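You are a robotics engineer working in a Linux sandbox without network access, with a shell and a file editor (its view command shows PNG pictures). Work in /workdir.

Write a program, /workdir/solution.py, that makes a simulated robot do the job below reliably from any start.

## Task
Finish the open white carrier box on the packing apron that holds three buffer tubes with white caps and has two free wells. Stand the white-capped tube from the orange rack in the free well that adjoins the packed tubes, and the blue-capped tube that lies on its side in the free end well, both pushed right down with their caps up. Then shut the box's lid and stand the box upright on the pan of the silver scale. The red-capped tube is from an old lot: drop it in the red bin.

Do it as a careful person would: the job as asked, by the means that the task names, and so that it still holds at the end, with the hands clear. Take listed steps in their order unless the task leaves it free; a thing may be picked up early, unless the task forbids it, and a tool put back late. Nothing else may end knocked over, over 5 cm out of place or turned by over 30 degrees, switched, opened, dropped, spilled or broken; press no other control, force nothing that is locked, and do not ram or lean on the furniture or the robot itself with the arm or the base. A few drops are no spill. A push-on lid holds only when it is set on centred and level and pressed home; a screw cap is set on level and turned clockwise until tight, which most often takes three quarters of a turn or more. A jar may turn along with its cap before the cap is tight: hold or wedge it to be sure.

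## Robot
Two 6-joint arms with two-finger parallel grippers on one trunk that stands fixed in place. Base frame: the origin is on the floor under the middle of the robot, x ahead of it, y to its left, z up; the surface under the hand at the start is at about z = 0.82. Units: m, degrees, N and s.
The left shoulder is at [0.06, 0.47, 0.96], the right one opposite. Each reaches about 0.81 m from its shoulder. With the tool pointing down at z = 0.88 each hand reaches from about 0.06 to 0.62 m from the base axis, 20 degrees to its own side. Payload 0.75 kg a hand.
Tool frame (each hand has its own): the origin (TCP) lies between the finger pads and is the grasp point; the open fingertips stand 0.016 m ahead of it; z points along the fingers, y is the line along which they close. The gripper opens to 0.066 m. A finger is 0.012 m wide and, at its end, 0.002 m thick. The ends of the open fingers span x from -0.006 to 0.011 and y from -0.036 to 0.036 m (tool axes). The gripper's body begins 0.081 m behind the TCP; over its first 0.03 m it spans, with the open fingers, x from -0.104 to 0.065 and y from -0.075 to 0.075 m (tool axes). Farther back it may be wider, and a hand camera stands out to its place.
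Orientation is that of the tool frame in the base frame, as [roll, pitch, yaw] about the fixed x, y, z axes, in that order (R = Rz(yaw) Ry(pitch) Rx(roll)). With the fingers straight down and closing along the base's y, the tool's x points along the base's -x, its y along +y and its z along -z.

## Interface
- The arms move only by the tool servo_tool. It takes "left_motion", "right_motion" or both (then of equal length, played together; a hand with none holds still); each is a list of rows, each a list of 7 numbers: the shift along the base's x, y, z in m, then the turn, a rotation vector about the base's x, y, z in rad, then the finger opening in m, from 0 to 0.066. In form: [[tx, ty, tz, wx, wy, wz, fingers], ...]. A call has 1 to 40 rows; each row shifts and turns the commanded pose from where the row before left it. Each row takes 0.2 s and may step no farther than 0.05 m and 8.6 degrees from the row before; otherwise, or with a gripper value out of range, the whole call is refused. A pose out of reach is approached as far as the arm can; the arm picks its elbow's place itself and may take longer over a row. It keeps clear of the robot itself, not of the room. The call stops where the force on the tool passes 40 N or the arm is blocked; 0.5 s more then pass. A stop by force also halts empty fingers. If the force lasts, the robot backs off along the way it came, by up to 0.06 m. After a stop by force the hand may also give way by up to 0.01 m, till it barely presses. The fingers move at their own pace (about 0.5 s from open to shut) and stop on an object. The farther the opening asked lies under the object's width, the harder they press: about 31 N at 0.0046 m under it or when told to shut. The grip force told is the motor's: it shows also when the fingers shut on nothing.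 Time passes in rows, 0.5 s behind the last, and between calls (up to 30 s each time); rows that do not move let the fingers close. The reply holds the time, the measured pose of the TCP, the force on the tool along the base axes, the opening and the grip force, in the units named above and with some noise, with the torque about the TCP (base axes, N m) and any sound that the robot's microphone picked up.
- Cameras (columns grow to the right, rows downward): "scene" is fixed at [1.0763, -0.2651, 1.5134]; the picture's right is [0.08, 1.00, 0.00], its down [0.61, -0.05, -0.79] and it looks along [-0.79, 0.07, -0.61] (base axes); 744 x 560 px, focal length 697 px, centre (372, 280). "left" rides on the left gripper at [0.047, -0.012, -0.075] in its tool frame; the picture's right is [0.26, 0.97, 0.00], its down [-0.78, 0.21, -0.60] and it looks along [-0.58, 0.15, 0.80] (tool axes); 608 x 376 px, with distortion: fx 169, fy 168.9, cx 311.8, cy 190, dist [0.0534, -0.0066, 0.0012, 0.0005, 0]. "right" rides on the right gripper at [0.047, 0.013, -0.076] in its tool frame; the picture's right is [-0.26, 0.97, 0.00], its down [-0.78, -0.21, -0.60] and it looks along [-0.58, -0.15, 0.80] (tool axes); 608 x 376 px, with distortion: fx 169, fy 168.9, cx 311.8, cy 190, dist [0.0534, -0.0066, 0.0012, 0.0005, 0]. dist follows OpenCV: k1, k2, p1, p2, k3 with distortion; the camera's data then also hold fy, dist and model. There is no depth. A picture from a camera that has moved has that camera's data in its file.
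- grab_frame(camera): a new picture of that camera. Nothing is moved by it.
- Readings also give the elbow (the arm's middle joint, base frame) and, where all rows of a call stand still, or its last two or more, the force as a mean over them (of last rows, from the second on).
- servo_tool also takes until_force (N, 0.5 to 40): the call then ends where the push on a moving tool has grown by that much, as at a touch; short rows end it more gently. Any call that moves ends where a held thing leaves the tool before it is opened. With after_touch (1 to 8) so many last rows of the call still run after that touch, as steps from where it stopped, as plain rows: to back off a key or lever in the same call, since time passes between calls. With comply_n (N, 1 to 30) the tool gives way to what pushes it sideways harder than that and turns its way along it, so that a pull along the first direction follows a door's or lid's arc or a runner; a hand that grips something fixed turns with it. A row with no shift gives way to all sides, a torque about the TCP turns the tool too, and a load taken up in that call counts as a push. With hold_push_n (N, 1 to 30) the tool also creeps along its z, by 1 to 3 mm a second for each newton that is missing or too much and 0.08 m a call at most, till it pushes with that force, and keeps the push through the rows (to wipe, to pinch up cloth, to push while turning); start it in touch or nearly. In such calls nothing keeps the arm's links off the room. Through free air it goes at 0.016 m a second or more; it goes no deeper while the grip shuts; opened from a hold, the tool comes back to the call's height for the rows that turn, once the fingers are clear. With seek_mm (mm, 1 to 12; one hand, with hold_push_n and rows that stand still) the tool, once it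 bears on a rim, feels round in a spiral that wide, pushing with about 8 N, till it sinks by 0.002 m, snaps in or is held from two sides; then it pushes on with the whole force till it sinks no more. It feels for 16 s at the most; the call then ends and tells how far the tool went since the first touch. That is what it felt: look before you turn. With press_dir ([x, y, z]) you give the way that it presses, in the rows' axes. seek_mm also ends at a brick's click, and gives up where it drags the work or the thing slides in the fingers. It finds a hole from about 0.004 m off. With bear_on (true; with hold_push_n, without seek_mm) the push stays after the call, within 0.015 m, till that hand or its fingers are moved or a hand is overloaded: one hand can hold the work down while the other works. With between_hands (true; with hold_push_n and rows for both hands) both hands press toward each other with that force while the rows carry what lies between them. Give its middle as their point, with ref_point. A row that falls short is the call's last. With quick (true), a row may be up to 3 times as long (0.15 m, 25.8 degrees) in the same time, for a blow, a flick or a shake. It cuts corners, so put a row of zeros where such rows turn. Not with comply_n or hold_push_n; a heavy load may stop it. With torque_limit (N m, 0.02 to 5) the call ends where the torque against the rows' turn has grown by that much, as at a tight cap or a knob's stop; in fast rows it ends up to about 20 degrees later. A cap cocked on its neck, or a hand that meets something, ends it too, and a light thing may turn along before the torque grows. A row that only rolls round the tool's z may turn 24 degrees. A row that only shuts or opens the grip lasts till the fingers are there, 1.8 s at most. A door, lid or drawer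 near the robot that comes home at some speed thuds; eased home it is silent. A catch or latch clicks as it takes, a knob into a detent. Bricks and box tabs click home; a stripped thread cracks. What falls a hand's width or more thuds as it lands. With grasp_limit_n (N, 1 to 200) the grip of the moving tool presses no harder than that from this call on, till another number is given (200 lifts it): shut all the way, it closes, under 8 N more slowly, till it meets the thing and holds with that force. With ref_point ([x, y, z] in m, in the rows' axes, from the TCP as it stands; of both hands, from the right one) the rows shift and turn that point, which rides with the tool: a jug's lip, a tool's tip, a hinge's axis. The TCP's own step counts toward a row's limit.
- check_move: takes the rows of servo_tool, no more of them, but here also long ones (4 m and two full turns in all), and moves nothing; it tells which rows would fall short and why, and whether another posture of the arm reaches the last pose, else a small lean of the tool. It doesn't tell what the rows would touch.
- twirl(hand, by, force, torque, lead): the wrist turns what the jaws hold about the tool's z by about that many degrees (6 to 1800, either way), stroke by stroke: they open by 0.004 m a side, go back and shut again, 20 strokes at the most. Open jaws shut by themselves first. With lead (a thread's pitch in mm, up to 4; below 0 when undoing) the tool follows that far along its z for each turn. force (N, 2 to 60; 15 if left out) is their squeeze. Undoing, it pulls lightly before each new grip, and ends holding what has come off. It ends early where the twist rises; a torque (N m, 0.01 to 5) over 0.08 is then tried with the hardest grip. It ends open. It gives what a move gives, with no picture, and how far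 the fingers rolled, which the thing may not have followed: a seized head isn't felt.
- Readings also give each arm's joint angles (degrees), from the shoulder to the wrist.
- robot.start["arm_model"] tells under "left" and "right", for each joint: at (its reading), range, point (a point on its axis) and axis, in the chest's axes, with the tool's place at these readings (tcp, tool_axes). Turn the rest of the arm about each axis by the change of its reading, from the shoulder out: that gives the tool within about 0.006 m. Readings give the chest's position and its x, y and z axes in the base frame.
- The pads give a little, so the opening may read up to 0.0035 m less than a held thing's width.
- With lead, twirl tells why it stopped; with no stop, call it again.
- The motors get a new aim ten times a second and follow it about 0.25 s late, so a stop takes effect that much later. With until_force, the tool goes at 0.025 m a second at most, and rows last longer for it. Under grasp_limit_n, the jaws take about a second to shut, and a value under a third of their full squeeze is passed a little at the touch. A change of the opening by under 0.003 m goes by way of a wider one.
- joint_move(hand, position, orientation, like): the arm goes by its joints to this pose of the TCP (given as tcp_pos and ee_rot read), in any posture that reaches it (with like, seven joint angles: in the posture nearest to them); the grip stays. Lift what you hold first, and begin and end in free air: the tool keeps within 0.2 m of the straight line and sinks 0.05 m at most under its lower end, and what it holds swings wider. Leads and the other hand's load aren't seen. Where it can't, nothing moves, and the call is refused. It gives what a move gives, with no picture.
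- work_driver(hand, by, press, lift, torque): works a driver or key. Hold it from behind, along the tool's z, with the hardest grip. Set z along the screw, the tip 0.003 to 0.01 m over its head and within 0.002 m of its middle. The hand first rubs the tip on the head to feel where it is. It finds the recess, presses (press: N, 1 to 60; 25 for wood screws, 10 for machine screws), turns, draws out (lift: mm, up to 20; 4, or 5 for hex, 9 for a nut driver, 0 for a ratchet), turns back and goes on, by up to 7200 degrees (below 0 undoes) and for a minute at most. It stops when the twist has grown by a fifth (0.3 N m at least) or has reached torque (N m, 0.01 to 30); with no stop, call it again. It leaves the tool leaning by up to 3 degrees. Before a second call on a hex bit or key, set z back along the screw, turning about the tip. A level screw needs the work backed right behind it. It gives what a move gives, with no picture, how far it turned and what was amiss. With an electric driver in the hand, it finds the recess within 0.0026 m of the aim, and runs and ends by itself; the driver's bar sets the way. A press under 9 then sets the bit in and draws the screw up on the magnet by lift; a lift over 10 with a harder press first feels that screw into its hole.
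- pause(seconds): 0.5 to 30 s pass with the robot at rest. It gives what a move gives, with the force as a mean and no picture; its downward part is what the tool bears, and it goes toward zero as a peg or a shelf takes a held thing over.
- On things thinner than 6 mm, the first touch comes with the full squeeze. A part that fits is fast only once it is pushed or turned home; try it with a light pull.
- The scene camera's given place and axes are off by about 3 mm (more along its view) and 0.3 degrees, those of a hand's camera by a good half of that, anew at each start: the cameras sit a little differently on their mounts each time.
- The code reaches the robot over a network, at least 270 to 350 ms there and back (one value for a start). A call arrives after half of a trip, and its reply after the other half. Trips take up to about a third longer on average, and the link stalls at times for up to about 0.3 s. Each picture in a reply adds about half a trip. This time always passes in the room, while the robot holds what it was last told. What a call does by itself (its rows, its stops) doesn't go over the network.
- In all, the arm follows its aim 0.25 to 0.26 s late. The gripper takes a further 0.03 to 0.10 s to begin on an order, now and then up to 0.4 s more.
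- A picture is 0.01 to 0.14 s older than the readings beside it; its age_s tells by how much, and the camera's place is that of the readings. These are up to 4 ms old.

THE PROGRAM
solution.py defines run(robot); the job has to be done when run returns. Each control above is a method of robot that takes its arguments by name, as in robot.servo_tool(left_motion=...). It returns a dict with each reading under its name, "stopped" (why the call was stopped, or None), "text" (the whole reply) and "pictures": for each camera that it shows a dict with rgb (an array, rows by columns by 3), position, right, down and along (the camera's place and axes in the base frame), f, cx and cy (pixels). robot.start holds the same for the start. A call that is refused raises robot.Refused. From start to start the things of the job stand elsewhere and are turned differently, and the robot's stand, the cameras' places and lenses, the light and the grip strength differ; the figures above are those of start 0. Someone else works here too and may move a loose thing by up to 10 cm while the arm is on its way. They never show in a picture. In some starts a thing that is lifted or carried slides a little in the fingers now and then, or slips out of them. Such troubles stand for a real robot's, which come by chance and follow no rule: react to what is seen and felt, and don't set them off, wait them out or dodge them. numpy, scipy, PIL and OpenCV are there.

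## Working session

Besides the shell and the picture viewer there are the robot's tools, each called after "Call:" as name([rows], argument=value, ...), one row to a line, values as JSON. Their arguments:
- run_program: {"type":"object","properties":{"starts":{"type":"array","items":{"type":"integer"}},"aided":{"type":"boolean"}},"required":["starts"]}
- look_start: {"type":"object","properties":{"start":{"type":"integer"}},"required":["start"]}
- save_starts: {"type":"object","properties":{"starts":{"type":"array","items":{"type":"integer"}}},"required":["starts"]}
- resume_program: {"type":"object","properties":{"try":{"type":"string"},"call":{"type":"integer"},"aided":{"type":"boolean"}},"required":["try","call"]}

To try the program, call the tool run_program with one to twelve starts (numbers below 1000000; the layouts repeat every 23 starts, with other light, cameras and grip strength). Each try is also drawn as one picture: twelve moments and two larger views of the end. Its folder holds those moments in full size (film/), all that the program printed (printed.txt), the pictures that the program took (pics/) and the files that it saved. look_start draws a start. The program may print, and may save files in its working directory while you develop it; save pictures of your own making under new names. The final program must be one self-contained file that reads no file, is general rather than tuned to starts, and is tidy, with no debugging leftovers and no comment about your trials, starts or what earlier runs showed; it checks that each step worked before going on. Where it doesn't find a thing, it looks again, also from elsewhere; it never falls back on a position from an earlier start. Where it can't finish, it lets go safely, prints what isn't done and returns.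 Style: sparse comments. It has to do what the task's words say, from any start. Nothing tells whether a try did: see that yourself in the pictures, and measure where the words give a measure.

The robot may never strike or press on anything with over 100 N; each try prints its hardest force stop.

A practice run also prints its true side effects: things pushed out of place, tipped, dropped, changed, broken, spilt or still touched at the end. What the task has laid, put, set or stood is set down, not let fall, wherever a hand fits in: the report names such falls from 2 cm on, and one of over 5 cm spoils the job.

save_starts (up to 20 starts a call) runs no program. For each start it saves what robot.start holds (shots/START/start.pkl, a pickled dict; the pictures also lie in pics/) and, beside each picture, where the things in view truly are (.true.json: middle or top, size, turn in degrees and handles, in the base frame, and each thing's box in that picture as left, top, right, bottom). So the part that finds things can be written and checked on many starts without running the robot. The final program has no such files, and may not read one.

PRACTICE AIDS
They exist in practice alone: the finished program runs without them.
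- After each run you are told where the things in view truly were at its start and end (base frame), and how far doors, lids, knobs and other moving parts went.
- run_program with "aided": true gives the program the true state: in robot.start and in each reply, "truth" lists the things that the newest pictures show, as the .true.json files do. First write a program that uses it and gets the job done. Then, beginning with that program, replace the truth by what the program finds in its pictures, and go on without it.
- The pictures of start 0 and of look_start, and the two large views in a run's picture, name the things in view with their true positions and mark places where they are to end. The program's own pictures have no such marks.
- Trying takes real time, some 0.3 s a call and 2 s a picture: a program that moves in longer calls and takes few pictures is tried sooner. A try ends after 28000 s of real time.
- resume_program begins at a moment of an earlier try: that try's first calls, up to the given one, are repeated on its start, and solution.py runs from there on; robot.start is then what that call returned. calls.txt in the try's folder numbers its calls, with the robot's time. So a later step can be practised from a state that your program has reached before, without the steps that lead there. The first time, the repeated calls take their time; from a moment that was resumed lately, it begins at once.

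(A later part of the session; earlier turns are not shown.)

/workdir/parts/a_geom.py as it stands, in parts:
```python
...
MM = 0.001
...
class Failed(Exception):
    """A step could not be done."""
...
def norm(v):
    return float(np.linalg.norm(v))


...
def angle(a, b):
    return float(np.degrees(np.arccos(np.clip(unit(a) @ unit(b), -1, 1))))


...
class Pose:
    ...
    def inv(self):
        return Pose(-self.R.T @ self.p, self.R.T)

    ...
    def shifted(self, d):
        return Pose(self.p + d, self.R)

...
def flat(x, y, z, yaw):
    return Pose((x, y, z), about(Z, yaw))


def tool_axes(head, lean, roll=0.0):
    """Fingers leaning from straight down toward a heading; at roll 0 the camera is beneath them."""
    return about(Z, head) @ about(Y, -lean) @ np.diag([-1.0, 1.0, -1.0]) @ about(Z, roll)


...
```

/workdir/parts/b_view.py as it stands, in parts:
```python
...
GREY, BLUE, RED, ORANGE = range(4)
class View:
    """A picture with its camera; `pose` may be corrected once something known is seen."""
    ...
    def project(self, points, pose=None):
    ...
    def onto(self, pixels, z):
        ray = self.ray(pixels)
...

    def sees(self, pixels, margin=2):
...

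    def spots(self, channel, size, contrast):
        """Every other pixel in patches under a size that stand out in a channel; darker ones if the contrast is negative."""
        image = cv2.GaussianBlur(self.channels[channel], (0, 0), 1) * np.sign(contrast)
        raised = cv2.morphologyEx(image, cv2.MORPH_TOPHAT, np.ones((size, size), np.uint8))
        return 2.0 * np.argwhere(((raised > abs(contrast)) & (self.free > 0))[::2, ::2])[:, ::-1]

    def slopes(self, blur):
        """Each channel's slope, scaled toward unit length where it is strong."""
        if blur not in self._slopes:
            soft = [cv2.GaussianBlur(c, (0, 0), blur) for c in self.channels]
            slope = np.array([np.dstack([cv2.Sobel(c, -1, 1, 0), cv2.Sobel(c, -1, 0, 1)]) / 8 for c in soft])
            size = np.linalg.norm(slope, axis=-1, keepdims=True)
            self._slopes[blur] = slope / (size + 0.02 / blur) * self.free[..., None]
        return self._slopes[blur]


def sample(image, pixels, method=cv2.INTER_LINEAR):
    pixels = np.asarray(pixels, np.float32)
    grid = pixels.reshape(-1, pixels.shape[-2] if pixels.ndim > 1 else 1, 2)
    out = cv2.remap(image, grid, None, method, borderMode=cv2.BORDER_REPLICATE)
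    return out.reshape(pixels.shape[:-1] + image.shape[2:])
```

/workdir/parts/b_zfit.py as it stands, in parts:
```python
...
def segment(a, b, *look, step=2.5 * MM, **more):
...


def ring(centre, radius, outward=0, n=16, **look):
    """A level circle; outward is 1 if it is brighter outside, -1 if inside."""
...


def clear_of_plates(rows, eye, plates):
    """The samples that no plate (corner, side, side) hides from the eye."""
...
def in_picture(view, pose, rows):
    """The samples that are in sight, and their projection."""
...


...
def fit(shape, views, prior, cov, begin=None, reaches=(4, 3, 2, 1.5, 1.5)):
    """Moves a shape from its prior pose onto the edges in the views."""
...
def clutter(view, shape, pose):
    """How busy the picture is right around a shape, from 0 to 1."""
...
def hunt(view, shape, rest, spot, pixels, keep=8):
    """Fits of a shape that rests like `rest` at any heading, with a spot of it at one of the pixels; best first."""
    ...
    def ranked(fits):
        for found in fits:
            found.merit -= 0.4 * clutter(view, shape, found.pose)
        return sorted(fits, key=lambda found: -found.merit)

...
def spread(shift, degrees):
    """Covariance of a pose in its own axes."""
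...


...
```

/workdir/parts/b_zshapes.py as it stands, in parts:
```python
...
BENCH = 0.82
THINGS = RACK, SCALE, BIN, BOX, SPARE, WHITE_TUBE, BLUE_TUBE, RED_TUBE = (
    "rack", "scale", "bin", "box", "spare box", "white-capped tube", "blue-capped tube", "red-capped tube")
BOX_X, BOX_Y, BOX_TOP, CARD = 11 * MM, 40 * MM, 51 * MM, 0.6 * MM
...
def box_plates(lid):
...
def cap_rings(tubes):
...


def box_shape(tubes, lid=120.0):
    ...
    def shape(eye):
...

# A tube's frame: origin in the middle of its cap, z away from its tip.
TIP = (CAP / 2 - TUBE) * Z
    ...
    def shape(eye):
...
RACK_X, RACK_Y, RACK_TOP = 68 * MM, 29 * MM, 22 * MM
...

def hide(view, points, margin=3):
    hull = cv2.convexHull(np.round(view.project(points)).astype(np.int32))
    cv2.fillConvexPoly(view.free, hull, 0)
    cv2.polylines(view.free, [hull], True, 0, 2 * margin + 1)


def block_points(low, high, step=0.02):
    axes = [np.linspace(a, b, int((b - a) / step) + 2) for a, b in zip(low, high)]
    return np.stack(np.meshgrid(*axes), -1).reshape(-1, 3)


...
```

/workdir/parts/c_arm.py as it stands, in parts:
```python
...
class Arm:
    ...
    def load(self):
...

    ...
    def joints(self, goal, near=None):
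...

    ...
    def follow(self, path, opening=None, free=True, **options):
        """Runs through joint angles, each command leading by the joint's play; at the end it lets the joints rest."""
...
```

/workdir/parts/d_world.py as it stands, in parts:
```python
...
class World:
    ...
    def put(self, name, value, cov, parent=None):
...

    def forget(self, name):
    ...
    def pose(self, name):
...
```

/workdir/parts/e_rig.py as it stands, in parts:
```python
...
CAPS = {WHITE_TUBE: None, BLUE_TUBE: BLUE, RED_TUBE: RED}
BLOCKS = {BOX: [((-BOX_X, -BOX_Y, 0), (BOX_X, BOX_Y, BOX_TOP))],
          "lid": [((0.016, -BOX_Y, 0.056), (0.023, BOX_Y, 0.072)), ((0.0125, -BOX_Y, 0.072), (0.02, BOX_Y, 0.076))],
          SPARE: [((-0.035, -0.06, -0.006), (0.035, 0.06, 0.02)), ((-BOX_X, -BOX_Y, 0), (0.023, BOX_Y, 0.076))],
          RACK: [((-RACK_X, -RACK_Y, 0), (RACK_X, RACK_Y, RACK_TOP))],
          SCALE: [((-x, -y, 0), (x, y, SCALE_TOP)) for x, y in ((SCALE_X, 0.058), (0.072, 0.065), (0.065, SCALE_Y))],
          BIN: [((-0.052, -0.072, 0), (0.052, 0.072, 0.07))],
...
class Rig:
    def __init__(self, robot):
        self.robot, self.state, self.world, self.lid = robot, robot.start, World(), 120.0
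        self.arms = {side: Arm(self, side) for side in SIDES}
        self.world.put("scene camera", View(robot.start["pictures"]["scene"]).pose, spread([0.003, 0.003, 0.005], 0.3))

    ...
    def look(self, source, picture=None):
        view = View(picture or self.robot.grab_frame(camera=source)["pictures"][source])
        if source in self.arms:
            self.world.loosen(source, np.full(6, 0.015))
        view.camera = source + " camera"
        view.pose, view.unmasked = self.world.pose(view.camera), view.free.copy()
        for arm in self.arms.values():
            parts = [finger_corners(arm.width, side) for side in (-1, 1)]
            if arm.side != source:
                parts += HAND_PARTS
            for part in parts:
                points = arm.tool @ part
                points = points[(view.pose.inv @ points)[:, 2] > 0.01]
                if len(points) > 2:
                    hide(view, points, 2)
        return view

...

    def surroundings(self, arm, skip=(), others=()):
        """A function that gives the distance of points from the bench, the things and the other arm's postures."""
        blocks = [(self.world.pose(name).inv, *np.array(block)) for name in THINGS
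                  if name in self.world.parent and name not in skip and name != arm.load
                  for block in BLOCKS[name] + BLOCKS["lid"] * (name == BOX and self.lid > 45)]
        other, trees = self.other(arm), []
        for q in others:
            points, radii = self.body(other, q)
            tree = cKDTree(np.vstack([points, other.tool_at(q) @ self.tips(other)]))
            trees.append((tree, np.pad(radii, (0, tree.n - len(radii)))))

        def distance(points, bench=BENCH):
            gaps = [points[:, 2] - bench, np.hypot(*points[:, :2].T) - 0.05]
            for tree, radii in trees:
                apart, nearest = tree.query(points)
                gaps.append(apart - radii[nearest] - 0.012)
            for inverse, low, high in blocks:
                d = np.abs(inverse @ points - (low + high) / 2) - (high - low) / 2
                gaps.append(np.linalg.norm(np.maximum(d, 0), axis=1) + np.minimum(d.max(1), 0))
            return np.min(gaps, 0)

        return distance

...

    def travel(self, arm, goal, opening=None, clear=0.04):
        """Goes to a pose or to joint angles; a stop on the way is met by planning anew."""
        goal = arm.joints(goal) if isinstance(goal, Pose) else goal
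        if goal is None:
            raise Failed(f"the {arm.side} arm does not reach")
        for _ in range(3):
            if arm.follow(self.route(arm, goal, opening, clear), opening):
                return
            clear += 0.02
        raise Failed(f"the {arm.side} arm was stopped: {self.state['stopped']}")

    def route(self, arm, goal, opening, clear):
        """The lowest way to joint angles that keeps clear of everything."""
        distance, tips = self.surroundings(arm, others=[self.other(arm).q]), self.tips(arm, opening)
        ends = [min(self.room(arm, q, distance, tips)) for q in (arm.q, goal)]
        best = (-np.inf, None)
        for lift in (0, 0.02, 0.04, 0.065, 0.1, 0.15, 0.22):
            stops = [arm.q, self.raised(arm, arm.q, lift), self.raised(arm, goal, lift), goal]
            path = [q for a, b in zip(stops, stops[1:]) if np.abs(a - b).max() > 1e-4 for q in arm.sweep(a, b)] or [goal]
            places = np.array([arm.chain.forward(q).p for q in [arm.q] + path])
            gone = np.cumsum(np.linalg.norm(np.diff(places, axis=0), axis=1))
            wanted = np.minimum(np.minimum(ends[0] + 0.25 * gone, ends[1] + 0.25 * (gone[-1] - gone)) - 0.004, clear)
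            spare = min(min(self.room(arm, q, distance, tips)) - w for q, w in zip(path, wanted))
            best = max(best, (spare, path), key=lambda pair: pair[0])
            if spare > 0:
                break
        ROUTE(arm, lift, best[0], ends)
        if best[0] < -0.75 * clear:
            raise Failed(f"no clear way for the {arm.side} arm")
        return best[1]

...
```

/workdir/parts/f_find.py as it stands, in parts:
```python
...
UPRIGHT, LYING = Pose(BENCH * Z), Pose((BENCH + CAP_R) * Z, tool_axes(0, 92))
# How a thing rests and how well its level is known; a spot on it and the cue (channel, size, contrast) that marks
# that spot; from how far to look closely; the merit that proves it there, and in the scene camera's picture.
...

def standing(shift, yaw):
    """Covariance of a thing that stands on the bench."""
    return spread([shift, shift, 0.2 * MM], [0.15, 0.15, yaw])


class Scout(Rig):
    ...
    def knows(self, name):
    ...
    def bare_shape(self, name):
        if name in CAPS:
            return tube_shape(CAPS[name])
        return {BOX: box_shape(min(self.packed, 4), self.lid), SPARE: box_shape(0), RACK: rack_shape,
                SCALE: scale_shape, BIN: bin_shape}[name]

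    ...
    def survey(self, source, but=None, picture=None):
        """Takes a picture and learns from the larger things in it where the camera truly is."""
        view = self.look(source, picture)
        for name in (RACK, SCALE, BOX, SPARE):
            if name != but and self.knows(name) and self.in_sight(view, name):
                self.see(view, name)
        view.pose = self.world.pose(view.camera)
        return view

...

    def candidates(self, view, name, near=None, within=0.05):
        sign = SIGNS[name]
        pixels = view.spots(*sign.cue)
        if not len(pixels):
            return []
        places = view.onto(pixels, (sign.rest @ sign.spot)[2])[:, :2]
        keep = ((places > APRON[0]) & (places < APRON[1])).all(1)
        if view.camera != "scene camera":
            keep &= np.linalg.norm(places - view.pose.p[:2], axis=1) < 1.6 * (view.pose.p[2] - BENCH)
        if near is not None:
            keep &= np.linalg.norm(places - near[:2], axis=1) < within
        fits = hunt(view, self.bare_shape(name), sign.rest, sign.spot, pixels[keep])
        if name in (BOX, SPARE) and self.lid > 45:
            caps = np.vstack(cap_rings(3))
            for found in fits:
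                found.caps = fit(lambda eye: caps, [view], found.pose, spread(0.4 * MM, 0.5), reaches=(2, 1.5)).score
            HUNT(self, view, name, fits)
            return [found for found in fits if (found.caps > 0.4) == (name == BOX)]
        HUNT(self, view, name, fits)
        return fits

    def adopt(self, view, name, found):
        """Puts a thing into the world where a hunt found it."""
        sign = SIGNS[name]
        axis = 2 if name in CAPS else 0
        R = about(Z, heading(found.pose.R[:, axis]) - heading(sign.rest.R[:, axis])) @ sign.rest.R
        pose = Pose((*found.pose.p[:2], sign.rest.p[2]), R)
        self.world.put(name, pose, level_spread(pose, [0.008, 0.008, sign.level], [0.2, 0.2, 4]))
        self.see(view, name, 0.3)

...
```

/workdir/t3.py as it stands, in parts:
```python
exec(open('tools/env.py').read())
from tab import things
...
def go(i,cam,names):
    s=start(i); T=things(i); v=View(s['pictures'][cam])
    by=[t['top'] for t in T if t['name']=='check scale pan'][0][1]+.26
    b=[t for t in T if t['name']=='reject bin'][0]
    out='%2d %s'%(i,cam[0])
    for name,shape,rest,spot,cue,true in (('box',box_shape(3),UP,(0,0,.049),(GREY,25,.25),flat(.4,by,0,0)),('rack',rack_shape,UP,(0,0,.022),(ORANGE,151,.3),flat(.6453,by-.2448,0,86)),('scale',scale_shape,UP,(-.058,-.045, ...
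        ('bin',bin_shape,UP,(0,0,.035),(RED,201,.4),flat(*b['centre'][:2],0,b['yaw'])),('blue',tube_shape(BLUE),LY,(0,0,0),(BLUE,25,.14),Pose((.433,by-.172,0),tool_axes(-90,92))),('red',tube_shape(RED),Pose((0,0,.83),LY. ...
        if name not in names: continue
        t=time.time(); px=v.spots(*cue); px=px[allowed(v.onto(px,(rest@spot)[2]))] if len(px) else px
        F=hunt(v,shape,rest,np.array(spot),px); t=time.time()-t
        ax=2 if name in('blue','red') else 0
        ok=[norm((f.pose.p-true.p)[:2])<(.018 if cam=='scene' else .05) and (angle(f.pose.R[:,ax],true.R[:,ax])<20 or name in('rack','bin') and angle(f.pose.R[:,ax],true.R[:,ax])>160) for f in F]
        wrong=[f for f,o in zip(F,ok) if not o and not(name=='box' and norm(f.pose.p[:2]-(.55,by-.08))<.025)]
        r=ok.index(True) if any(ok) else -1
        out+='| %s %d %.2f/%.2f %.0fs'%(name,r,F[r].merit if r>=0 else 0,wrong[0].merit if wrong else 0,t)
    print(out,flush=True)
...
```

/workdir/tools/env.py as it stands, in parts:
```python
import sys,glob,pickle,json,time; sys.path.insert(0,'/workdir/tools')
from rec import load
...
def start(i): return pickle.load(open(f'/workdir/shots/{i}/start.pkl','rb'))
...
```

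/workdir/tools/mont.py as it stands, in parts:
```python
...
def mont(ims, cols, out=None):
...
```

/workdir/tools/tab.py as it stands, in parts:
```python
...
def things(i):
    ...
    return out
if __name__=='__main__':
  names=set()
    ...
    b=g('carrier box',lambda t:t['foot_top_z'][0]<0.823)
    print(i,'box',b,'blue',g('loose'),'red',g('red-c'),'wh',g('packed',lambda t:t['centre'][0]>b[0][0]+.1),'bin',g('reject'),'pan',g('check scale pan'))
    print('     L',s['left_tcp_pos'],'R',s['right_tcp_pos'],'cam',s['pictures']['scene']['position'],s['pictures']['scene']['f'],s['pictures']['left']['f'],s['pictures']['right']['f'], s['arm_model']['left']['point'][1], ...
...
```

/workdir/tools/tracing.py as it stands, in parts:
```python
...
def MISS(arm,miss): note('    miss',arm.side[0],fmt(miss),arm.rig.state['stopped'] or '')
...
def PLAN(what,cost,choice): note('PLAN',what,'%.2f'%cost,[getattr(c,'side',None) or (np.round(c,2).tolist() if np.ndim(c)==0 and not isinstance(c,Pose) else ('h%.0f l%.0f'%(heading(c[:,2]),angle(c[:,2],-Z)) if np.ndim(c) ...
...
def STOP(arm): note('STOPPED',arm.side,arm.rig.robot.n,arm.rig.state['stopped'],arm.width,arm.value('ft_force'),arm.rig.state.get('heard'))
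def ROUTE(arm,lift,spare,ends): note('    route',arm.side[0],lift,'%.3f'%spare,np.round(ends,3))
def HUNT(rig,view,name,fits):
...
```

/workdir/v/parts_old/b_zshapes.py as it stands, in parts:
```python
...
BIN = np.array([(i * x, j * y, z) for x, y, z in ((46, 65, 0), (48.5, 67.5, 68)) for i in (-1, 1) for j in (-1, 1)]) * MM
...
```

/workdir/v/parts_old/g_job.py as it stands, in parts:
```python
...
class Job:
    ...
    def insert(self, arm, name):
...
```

View /workdir/v/a.png

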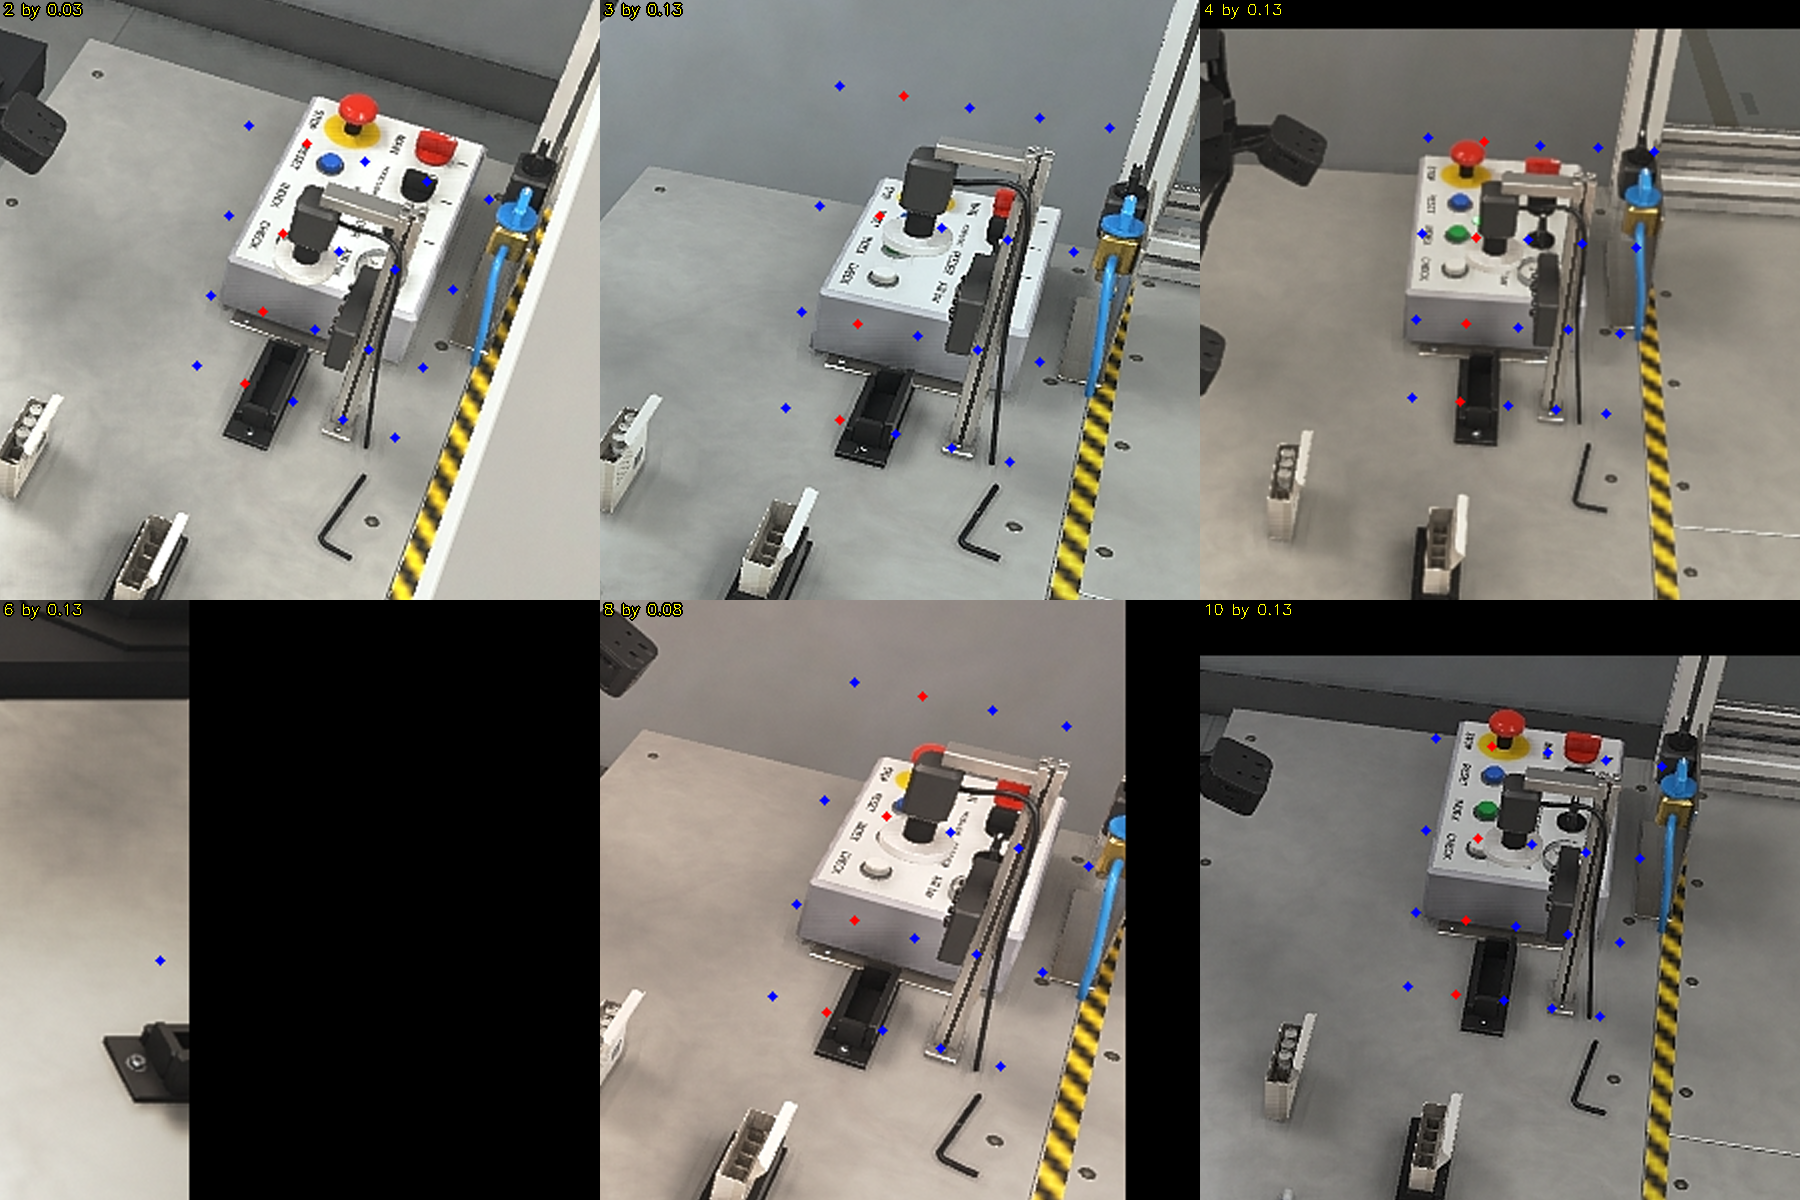

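View /workdir/v/b.png

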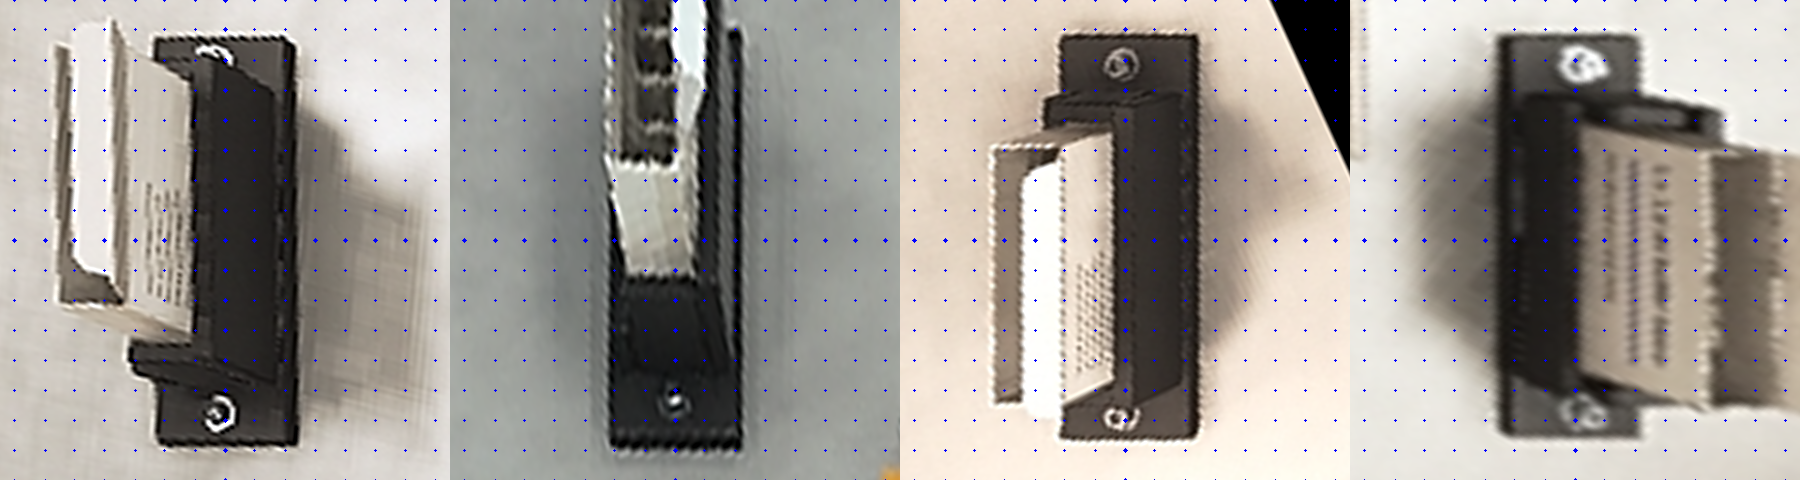

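```bash
cd /workdir && cat > tools/ed.py <<'E'
def sub(f,a,b):
    f='/workdir/parts/'+f; s=open(f).read(); assert s.count(a)>=1,(f,a); open(f,'w').write(s.replace(a,b,1))
def between(f,a,b,new):
    f='/workdir/parts/'+f; s=open(f).read(); i=s.index(a); j=len(s) if b is None else s.index(b,i); open(f,'w').write(s[:i]+new+s[j:])
E
python - <<'E'
import sys; sys.path.insert(0,'/workdir/tools')
from ed import *
between('b_view.py','    def spots(self','    def slopes','''    def spots(self, channel, size, contrast):
        """Every other pixel in patches under a size that stand out in a channel; darker ones if the contrast is negative."""
        image = cv2.GaussianBlur(self.channels[channel], (0, 0), 1) * np.sign(contrast)
        raised = cv2.morphologyEx(image, cv2.MORPH_TOPHAT, np.ones((size, size), np.uint8))
        return 2.0 * np.argwhere(((raised > abs(contrast)) & (self.free > 0))[::2, ::2])[:, ::-1]

    def alone(self, places, radius, channel, contrast):
        """Which places stand out from all of a level circle around them."""
        image = cv2.GaussianBlur(self.channels[channel], (0, 0), 0.7) * np.sign(contrast)
        around = self.project(places[:, None] + ring(0 * Z, radius, n=12)[:, :3])
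        rivals = np.where(self.sees(around, 0), sample(image, around), -np.inf).max(1)
        return sample(image, self.project(places[:, None]))[:, 0] - rivals > 0.7 * abs(contrast)

''')
sub('b_zshapes.py','''# A tube's frame''','''def spare_shape(eye):
    """The other box, by the black fixture that it stands in."""
    parts, wall = [], 0.021 * Z
    for out, along, inner in ((21.5 * MM * X, 66.5 * MM * Y, BOX_X * X), (66.5 * MM * Y, 21.5 * MM * X, BOX_Y * Y)):
        for s in (-1, 1):
            near = (eye - s * out) @ (s * out) > 0
            middle, side = s * out - 0.006 * Z * near, (BOX_X, BOX_Y, 0) - inner
            parts.append(segment(middle - along, middle + along, s * out + (eye - middle) * near, step=5 * MM))
            if near:
                parts.append(segment(s * inner + wall - side, s * inner + wall + side, Z, weight=1.5))
    return clear_of_plates(np.vstack(parts), eye, box_plates(90)[:5])


# A tube's frame''')
sub('e_rig.py','SPARE: [((-0.035, -0.06, -0.006), (0.035, 0.06, 0.02)), ((-BOX_X, -BOX_Y, 0), (0.023, BOX_Y, 0.076))]','SPARE: [((-0.022, -0.067, -0.006), (0.022, 0.067, 0)), ((-0.023, -0.047, 0), (0.023, 0.047, 0.076))]')
sub('e_rig.py','def surroundings(self, arm, skip=(), others=()):','def surroundings(self, arm, skip=(), others=(), depth=np.inf):')
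sub('e_rig.py','''np.hypot(*points[:, :2].T) - 0.05]''','''np.hypot(*points[:, :2].T) - 0.05, depth - points[:, 0]]''')
between('e_rig.py','    def travel(self','    def route','''    def travel(self, arm, goal, opening=None, clear=0.04):
        """Goes to a pose or to joint angles, and back again if it is stopped on the way."""
        goal = arm.joints(goal) if isinstance(goal, Pose) else goal
        if goal is None:
            raise Failed(f"the {arm.side} arm does not reach")
        path = [arm.q] + self.route(arm, goal, opening, clear)
        if not arm.follow(path[1:], opening):
            reached = np.argmin([norm(q - arm.q) for q in path])
            arm.follow(path[max(reached - 1, 0)::-1])
            raise Failed(f"the {arm.side} arm was stopped on its way")

''')
between('f_find.py','# How a thing rests','def standing','''# How a thing rests and how well its level is known; a spot on it, the cue (channel, size, contrast) that marks the
# spot and the radius at which the cue has faded; from how far to look closely; the merit that proves it is the thing.
Sign = namedtuple("Sign", "rest level spot cue radius far proof")
SIGNS = {RACK: Sign(UPRIGHT, 0.2 * MM, RACK_TOP * Z, (ORANGE, 151, 0.3), None, 0.19, 0.38),
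         SCALE: Sign(UPRIGHT, 0.2 * MM, np.array([-58, -45, 20]) * MM, (GREY, 25, -0.25), 0.0135, 0.24, 0.42),
         BIN: Sign(UPRIGHT, 0.2 * MM, 0.035 * Z, (RED, 201, 0.4), None, 0.26, 0.4),
         BOX: Sign(UPRIGHT, 0.2 * MM, 0.049 * Z, (GREY, 25, 0.2), None, 0.16, 0.48),
         SPARE: Sign(UPRIGHT.shifted(0.006 * Z), 0.5 * MM, np.array([14, 58, 0]) * MM, (GREY, 61, -0.5), None, 0.2, 0.45),
         WHITE_TUBE: Sign(LYING, 0.3 * MM, 0 * Z, (GREY, 25, 0.06), None, 0.15, 0.42),
         BLUE_TUBE: Sign(LYING, 0.3 * MM, 0 * Z, (BLUE, 25, 0.12), 0.018, 0.15, 0.4),
         RED_TUBE: Sign(LYING.shifted(0.002 * Z), 2 * MM, 0 * Z, (RED, 25, 0.16), 0.018, 0.15, 0.4)}
APRON, NEAR_SIDE = np.array([[0.2, -0.62], [0.72, 0.62]]), 0.51
LOOKOUTS = [np.array([x, y, BENCH]) for x in (0.35, 0.55) for y in (0, 0.22, -0.22, 0.42, -0.42)]


''')
sub('f_find.py','SPARE: box_shape(0)','SPARE: spare_shape')
sub('f_find.py','(RACK, SCALE, BOX, SPARE)','(RACK, SCALE, BOX)')
between('f_find.py','    def candidates(','    def adopt','''    def candidates(self, view, name, near=None, within=0.05):
        sign = SIGNS[name]
        pixels, taken = view.spots(*sign.cue), np.zeros_like(view.free)
        if not len(pixels):
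            return []
        for other in (other for other in (RACK, BIN, BOX, SPARE) if self.knows(other)):
            corners = self.world.pose(other) @ np.vstack([block_points(*block) for block in BLOCKS[other]])
            if (view.pose.inv @ corners)[:, 2].min() > 0.02:
                cover(taken, view.project(corners), 1, 4)
        places = view.onto(pixels, (sign.rest @ sign.spot)[2])
        keep = ((places[:, :2] > APRON[0]) & (places[:, :2] < APRON[1])).all(1) & (taken[tuple(pixels.astype(int).T[::-1])] == 0)
        keep &= np.linalg.norm(places - view.pose.p, axis=1) < view.f[0] / 350
        if near is not None:
            keep &= np.linalg.norm(places[:, :2] - near[:2], axis=1) < within
        if sign.radius and keep.any():
            keep[keep] = view.alone(places[keep], sign.radius, sign.cue[0], sign.cue[2])
        fits = hunt(view, self.bare_shape(name), sign.rest, sign.spot, pixels[keep])
        if name == BOX and self.lid > 45:
            caps = np.vstack(cap_rings(3))
            for found in fits:
                found.merit += 0.4 * (fit(lambda eye: caps, [view], found.pose, spread(0.4 * MM, 0.5), reaches=(2, 1.5)).score - 0.6)
            fits.sort(key=lambda found: -found.merit)
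        HUNT(self, view, name, fits)
        return fits

''')
between('b_zshapes.py','def hide(view','def block_points','')
sub('b_view.py','def sample(image','''def cover(mask, pixels, value, margin):
    hull = cv2.convexHull(np.round(pixels).astype(np.int32))
    cv2.fillConvexPoly(mask, hull, value)
    cv2.polylines(mask, [hull], True, value, 2 * margin + 1)


def sample(image''')
sub('e_rig.py','hide(view, points, 2)','cover(view.free, view.project(points), 0, 2)')
E
cat > t5.py <<'E'
exec(open('tools/env.py').read())
from tab import things
cv2.setNumThreads(1)
def nop(*a): pass
TRACE=HUNT=PLAN=MISS=ROUTE=STOP=note=nop
class Fake:
    def __init__(s,i): s.start=start(i)
def truths(i):
    T=things(i); by=[t['top'] for t in T if t['name']=='check scale pan'][0][1]+.26
    b=[t for t in T if t['name']=='reject bin'][0]
    return {RACK:flat(.6453,by-.2448,BENCH,86),BIN:flat(*b['centre'][:2],BENCH,b['yaw']),SCALE:flat(.35,by-.26,BENCH,0),SPARE:flat(.55,by-.08,.826,0),BOX:flat(.4,by,BENCH,0),
      BLUE_TUBE:Pose((.433,by-.172,.8265),tool_axes(-90,92)),RED_TUBE:Pose((.549,by-.415,.83),tool_axes(-11,92))}
def judge(job,v,name,TR):
    for n in TR: job.world.forget(n)
    for n in TR:
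        if n==name: break
        job.world.put(n,TR[n],spread(.001,1))
    t=time.time(); F=job.candidates(v,name); t=time.time()-t; true=TR[name]; ax=2 if name in CAPS else 0
    ok=[norm((f.pose.p-true.p)[:2])<.018 and (angle(f.pose.R[:,ax],true.R[:,ax])<25 or name in(RACK,BIN,SPARE) and angle(f.pose.R[:,ax],true.R[:,ax])>160) for f in F]
    wrong=[f for f in F if norm((f.pose@SIGNS[name].spot-true@SIGNS[name].spot)[:2])>.03 and norm((f.pose.p-true.p)[:2])>.04]
    r=ok.index(True) if any(ok) else -1
    return '| %s %d %.2f/%.2f %.0fs'%(name[:5],r,F[r].merit if r>=0 else 0,wrong[0].merit if wrong else 0,t)
if __name__=='__main__':
  names=[n for n in THINGS if n.split()[0].split('-')[0] in sys.argv[1].split(',')]
  for a in sys.argv[2:]:
    if a.startswith('runs'):
        i=int(a.split('start')[1]); job=Scout(Fake(i%23)); TR=truths(i%23); L=load(a); f=open(a+'/hunts.pkl','rb'); done=set()
        while True:
            try: k,cam,name,P,free=pickle.load(f)
            except EOFError: break
            if k in done or cam[0]=='s' or L[k][0]!='grab_frame' or cam.split()[0] not in L[k][2]['pictures']: continue
            done.add(k); v=View(L[k][2]['pictures'][cam.split()[0]]); v.pose=Pose(*P); v.camera=cam; v.free=np.unpackbits(free)[:v.free.size].reshape(v.free.shape)
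            print(i,k,cam[0],*[judge(job,v,n,TR)+'%s'%('*' if v.sees(v.project(TR[n]@SIGNS[n].spot)) else ' ') for n in names],flush=True)
    else:
        i=int(a); job=Scout(Fake(i)); v=job.look('scene',job.robot.start['pictures']['scene'])
        print('%2d'%i,*[judge(job,v,n,truths(i)) for n in names],flush=True)
E
export OMP_NUM_THREADS=1; (python t5.py scale,spare,blue,red $(seq 0 19) > v/l.txt 2>&1 & python t5.py scale,spare,blue,red $(seq 20 39) > v/r.txt 2>&1; wait; cat v/l.txt v/r.txt)
```

```text
 0 | scale 5 0.23/0.33 5s | spare 1 0.53/0.79 6s | blue- 0 0.55/0.38 1s | red-c 0 0.54/0.00 1s
 1 | scale 0 0.57/0.39 5s | spare 0 0.56/0.43 7s | blue- 0 0.49/0.33 2s | red-c 0 0.49/0.00 1s
 2 | scale 0 0.43/0.42 6s | spare 0 0.50/0.47 5s | blue- 0 0.51/0.38 2s | red-c 0 0.43/0.00 1s
 3 | scale 0 0.68/0.26 6s | spare 0 0.65/0.46 6s | blue- 0 0.55/0.40 2s | red-c 0 0.61/0.00 1s
 4 | scale 0 0.62/0.27 4s | spare 0 0.68/0.48 4s | blue- 1 0.45/0.48 2s | red-c 0 0.67/0.00 1s
 5 | scale 0 0.50/0.29 6s | spare 0 0.62/0.43 7s | blue- 0 0.40/0.30 2s | red-c 0 0.53/0.00 1s
 6 | scale -1 0.00/0.27 5s | spare 1 0.48/0.51 6s | blue- 0 0.47/0.35 2s | red-c 0 0.44/0.00 2s
 7 | scale -1 0.00/0.30 5s | spare 2 0.40/0.47 6s | blue- 0 0.54/0.00 1s | red-c 0 0.41/0.00 1s
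 8 | scale 0 0.58/0.38 5s | spare 0 0.58/0.49 6s | blue- 0 0.51/0.33 2s | red-c 0 0.56/0.00 1s
 9 | scale 0 0.66/0.27 5s | spare 0 0.64/0.48 6s | blue- 0 0.51/0.00 1s | red-c 0 0.41/0.00 1s
10 | scale 0 0.63/0.30 4s | spare 0 0.69/0.64 3s | blue- 0 0.48/0.40 1s | red-c 0 0.69/0.00 1s
11 | scale -1 0.00/0.30 3s | spare 0 0.75/0.47 4s | blue- 0 0.53/0.26 1s | red-c 0 0.41/0.00 1s
12 | scale 0 0.61/0.27 3s | spare 0 0.57/0.49 5s | blue- 0 0.52/0.41 1s | red-c 0 0.30/0.00 1s
13 | scale 0 0.67/0.23 3s | spare 0 0.58/0.52 4s | blue- 0 0.61/0.34 2s | red-c 0 0.59/0.00 1s
14 | scale 0 0.65/0.32 3s | spare 1 0.53/0.53 3s | blue- 0 0.51/0.40 1s | red-c 0 0.71/0.00 1s
15 | scale 0 0.70/0.31 3s | spare 0 0.50/0.41 3s | blue- 0 0.56/0.42 1s | red-c 0 0.67/0.00 1s
16 | scale 0 0.65/0.24 4s | spare 1 0.50/0.52 4s | blue- 0 0.57/0.15 1s | red-c 0 0.57/0.00 1s
17 | scale 0 0.57/0.39 4s | spare 0 0.67/0.63 5s | blue- 0 0.46/0.42 2s | red-c 0 0.60/0.00 1s
18 | scale 0 0.64/0.27 4s | spare 4 0.48/0.70 5s | blue- 0 0.49/0.39 2s | red-c 0 0.66/0.00 1s
19 | scale -1 0.00/0.28 3s | spare 0 0.54/0.40 4s | blue- 0 0.57/0.46 2s | red-c 0 0.64/0.00 1s
20 | scale 0 0.48/0.25 7s | spare 3 0.50/0.52 7s | blue- 0 0.44/0.00 1s | red-c 1 0.30/0.00 1s
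21 | scale 0 0.59/0.30 5s | spare 0 0.47/0.47 7s | blue- 0 0.49/0.00 1s | red-c 0 0.37/0.00 1s
22 | scale 0 0.54/0.29 5s | spare -1 0.00/0.43 7s | blue- 0 0.51/0.00 1s | red-c 0 0.49/0.00 1s
23 | scale 0 0.56/0.28 6s | spare 1 0.49/0.66 6s | blue- 0 0.37/0.00 1s | red-c 0 0.34/0.00 1s
24 | scale 0 0.56/0.25 5s | spare 0 0.58/0.40 5s | blue- 0 0.52/0.39 2s | red-c 0 0.51/0.00 1s
25 | scale -1 0.00/0.24 5s | spare 0 0.73/0.57 7s | blue- 0 0.44/0.21 2s | red-c 0 0.34/0.00 1s
26 | scale 0 0.55/0.30 5s | spare 0 0.56/0.42 7s | blue- 0 0.49/0.00 1s | red-c 0 0.32/0.00 1s
27 | scale 0 0.60/0.28 5s | spare 0 0.48/0.37 4s | blue- 0 0.51/0.32 2s | red-c 0 0.60/0.00 1s
28 | scale 0 0.65/0.27 5s | spare 0 0.42/0.37 5s | blue- 0 0.50/0.33 2s | red-c 0 0.63/0.00 1s
29 | scale -1 0.00/0.31 4s | spare 0 0.48/0.43 5s | blue- 0 0.58/0.36 2s | red-c 0 0.66/0.00 1s
30 | scale 0 0.65/0.28 4s | spare 1 0.54/0.55 5s | blue- 0 0.55/0.35 2s | red-c 0 0.56/0.00 1s
31 | scale 0 0.50/0.24 4s | spare 0 0.73/0.49 5s | blue- 0 0.35/0.23 1s | red-c 0 0.32/0.00 1s
32 | scale 0 0.56/0.34 3s | spare 0 0.48/0.46 4s | blue- 0 0.38/0.17 1s | red-c 0 0.33/0.00 1s
33 | scale 0 0.57/0.36 4s | spare 0 0.52/0.47 5s | blue- 0 0.39/0.38 1s | red-c 0 0.44/0.00 1s
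34 | scale 0 0.60/0.48 4s | spare 1 0.50/0.83 4s | blue- 1 0.38/0.40 1s | red-c 0 0.42/0.00 1s
35 | scale 0 0.60/0.26 3s | spare -1 0.00/0.52 6s | blue- 0 0.58/0.31 1s | red-c 0 0.38/0.00 1s
36 | scale 0 0.65/0.24 4s | spare 0 0.53/0.45 4s | blue- 0 0.55/0.25 2s | red-c 0 0.44/0.00 1s
37 | scale 0 0.63/0.31 3s | spare 0 0.52/0.45 4s | blue- 0 0.56/0.41 2s | red-c 0 0.45/0.00 1s
38 | scale 0 0.66/0.25 4s | spare 0 0.71/0.46 3s | blue- 0 0.53/0.39 2s | red-c 0 0.68/0.00 1s
39 | scale 0 0.59/0.31 4s | spare 0 0.57/0.43 6s | blue- 0 0.52/0.40 2s | red-c 0 0.33/0.00 1s
```

```bash
cd /workdir && python - <<'E'
import sys; sys.path.insert(0,'/workdir/tools')
from ed import *
sub('b_zfit.py','''            found.merit -= 0.4 * clutter(view, shape, found.pose)
''','''            unseen = 1 - found.seen / shape(found.pose.inv @ view.pose.p)[:, 10].sum()
            found.merit -= 0.4 * clutter(view, shape, found.pose) + 0.6 * max(unseen - 0.15, 0)
''')
sub('b_zshapes.py','''    return clear_of_plates(np.vstack(parts), eye, box_plates(90)[:5])''','''    parts.append(segment((0.022, -BOX_Y, 0.07), (0.022, BOX_Y, 0.07), weight=0.3))
    parts += [segment((s * BOX_X, t * BOX_Y, 0.022), (s * BOX_X, t * BOX_Y, BOX_TOP), weight=0.5) for s in (-1, 1) for t in (-1, 1)]
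    return clear_of_plates(np.vstack(parts), eye, box_plates(120)[:5])''')
sub('b_zshapes.py','''parts, wall = [], 0.021 * Z''','''parts, wall = [segment((-BOX_X, -BOX_Y, BOX_TOP), (-BOX_X, BOX_Y, BOX_TOP), weight=0.5)], 0.021 * Z''')
sub('b_view.py','''rivals = np.where(self.sees(around, 0), sample(image, around), -np.inf).max(1)''','''rivals = np.sort(np.where(self.sees(around, 0), sample(image, around), -np.inf))[:, -2]''')
sub('f_find.py','0.0135','0.0155')
s=open('/workdir/t5.py').read()
s=s.replace("    r=ok.index","    if SHOW:\n        im=bgr(v).copy(); sh=job.bare_shape(name)\n        for f,c in list(zip(F,((0,200,0),(255,0,0),(0,0,255))))[::-1]:\n            for u in in_picture(v,f.pose,sh(f.pose.inv@v.pose.p))[1]: cv2.circle(im,tuple(np.round(u*16).astype(int)),12,c,-1,cv2.LINE_AA,4)\n        IMS.append(lab(im,' '.join('%.2f'%f.merit for f in F[:3])))\n    r=ok.index").replace("class Fake","import os; SHOW=os.environ.get('SHOW'); IMS=[]\nclass Fake")
s+="  if SHOW: mont([cv2.resize(i,(620,int(620*i.shape[0]/i.shape[1]))) for i in IMS],3,'v/a.png')\n"
open('/workdir/t5.py','w').write(s)
E
export OMP_NUM_THREADS=1; (python t5.py scale 0 2 6 7 11 19 20 21 25 29 34 > v/l.txt 2>&1 & SHOW=1 python t5.py spare 0 7 14 16 18 20 22 34 35 > v/r.txt 2>&1; wait; cat v/l.txt v/r.txt)
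```

```text
 0 | scale 0 0.60/0.32 5s
 2 | scale -1 0.00/0.42 4s
 6 | scale 0 0.57/0.27 4s
 7 | scale 0 0.60/0.34 4s
11 | scale 0 0.64/0.27 4s
19 | scale 0 0.67/0.28 4s
20 | scale 0 0.48/0.34 4s
21 | scale 0 0.59/0.34 4s
25 | scale 0 0.59/0.28 4s
29 | scale 0 0.70/0.31 4s
34 | scale 0 0.60/0.27 5s
 0 | spare 0 0.51/0.37 6s
 7 | spare 0 0.45/0.32 6s
14 | spare 0 0.54/0.42 5s
16 | spare 0 0.57/0.39 5s
18 | spare 0 0.45/0.45 5s
20 | spare 0 0.59/0.39 6s
22 | spare 0 0.55/0.37 7s
34 | spare 0 0.47/0.38 7s
35 | spare 0 0.41/0.39 7s
```

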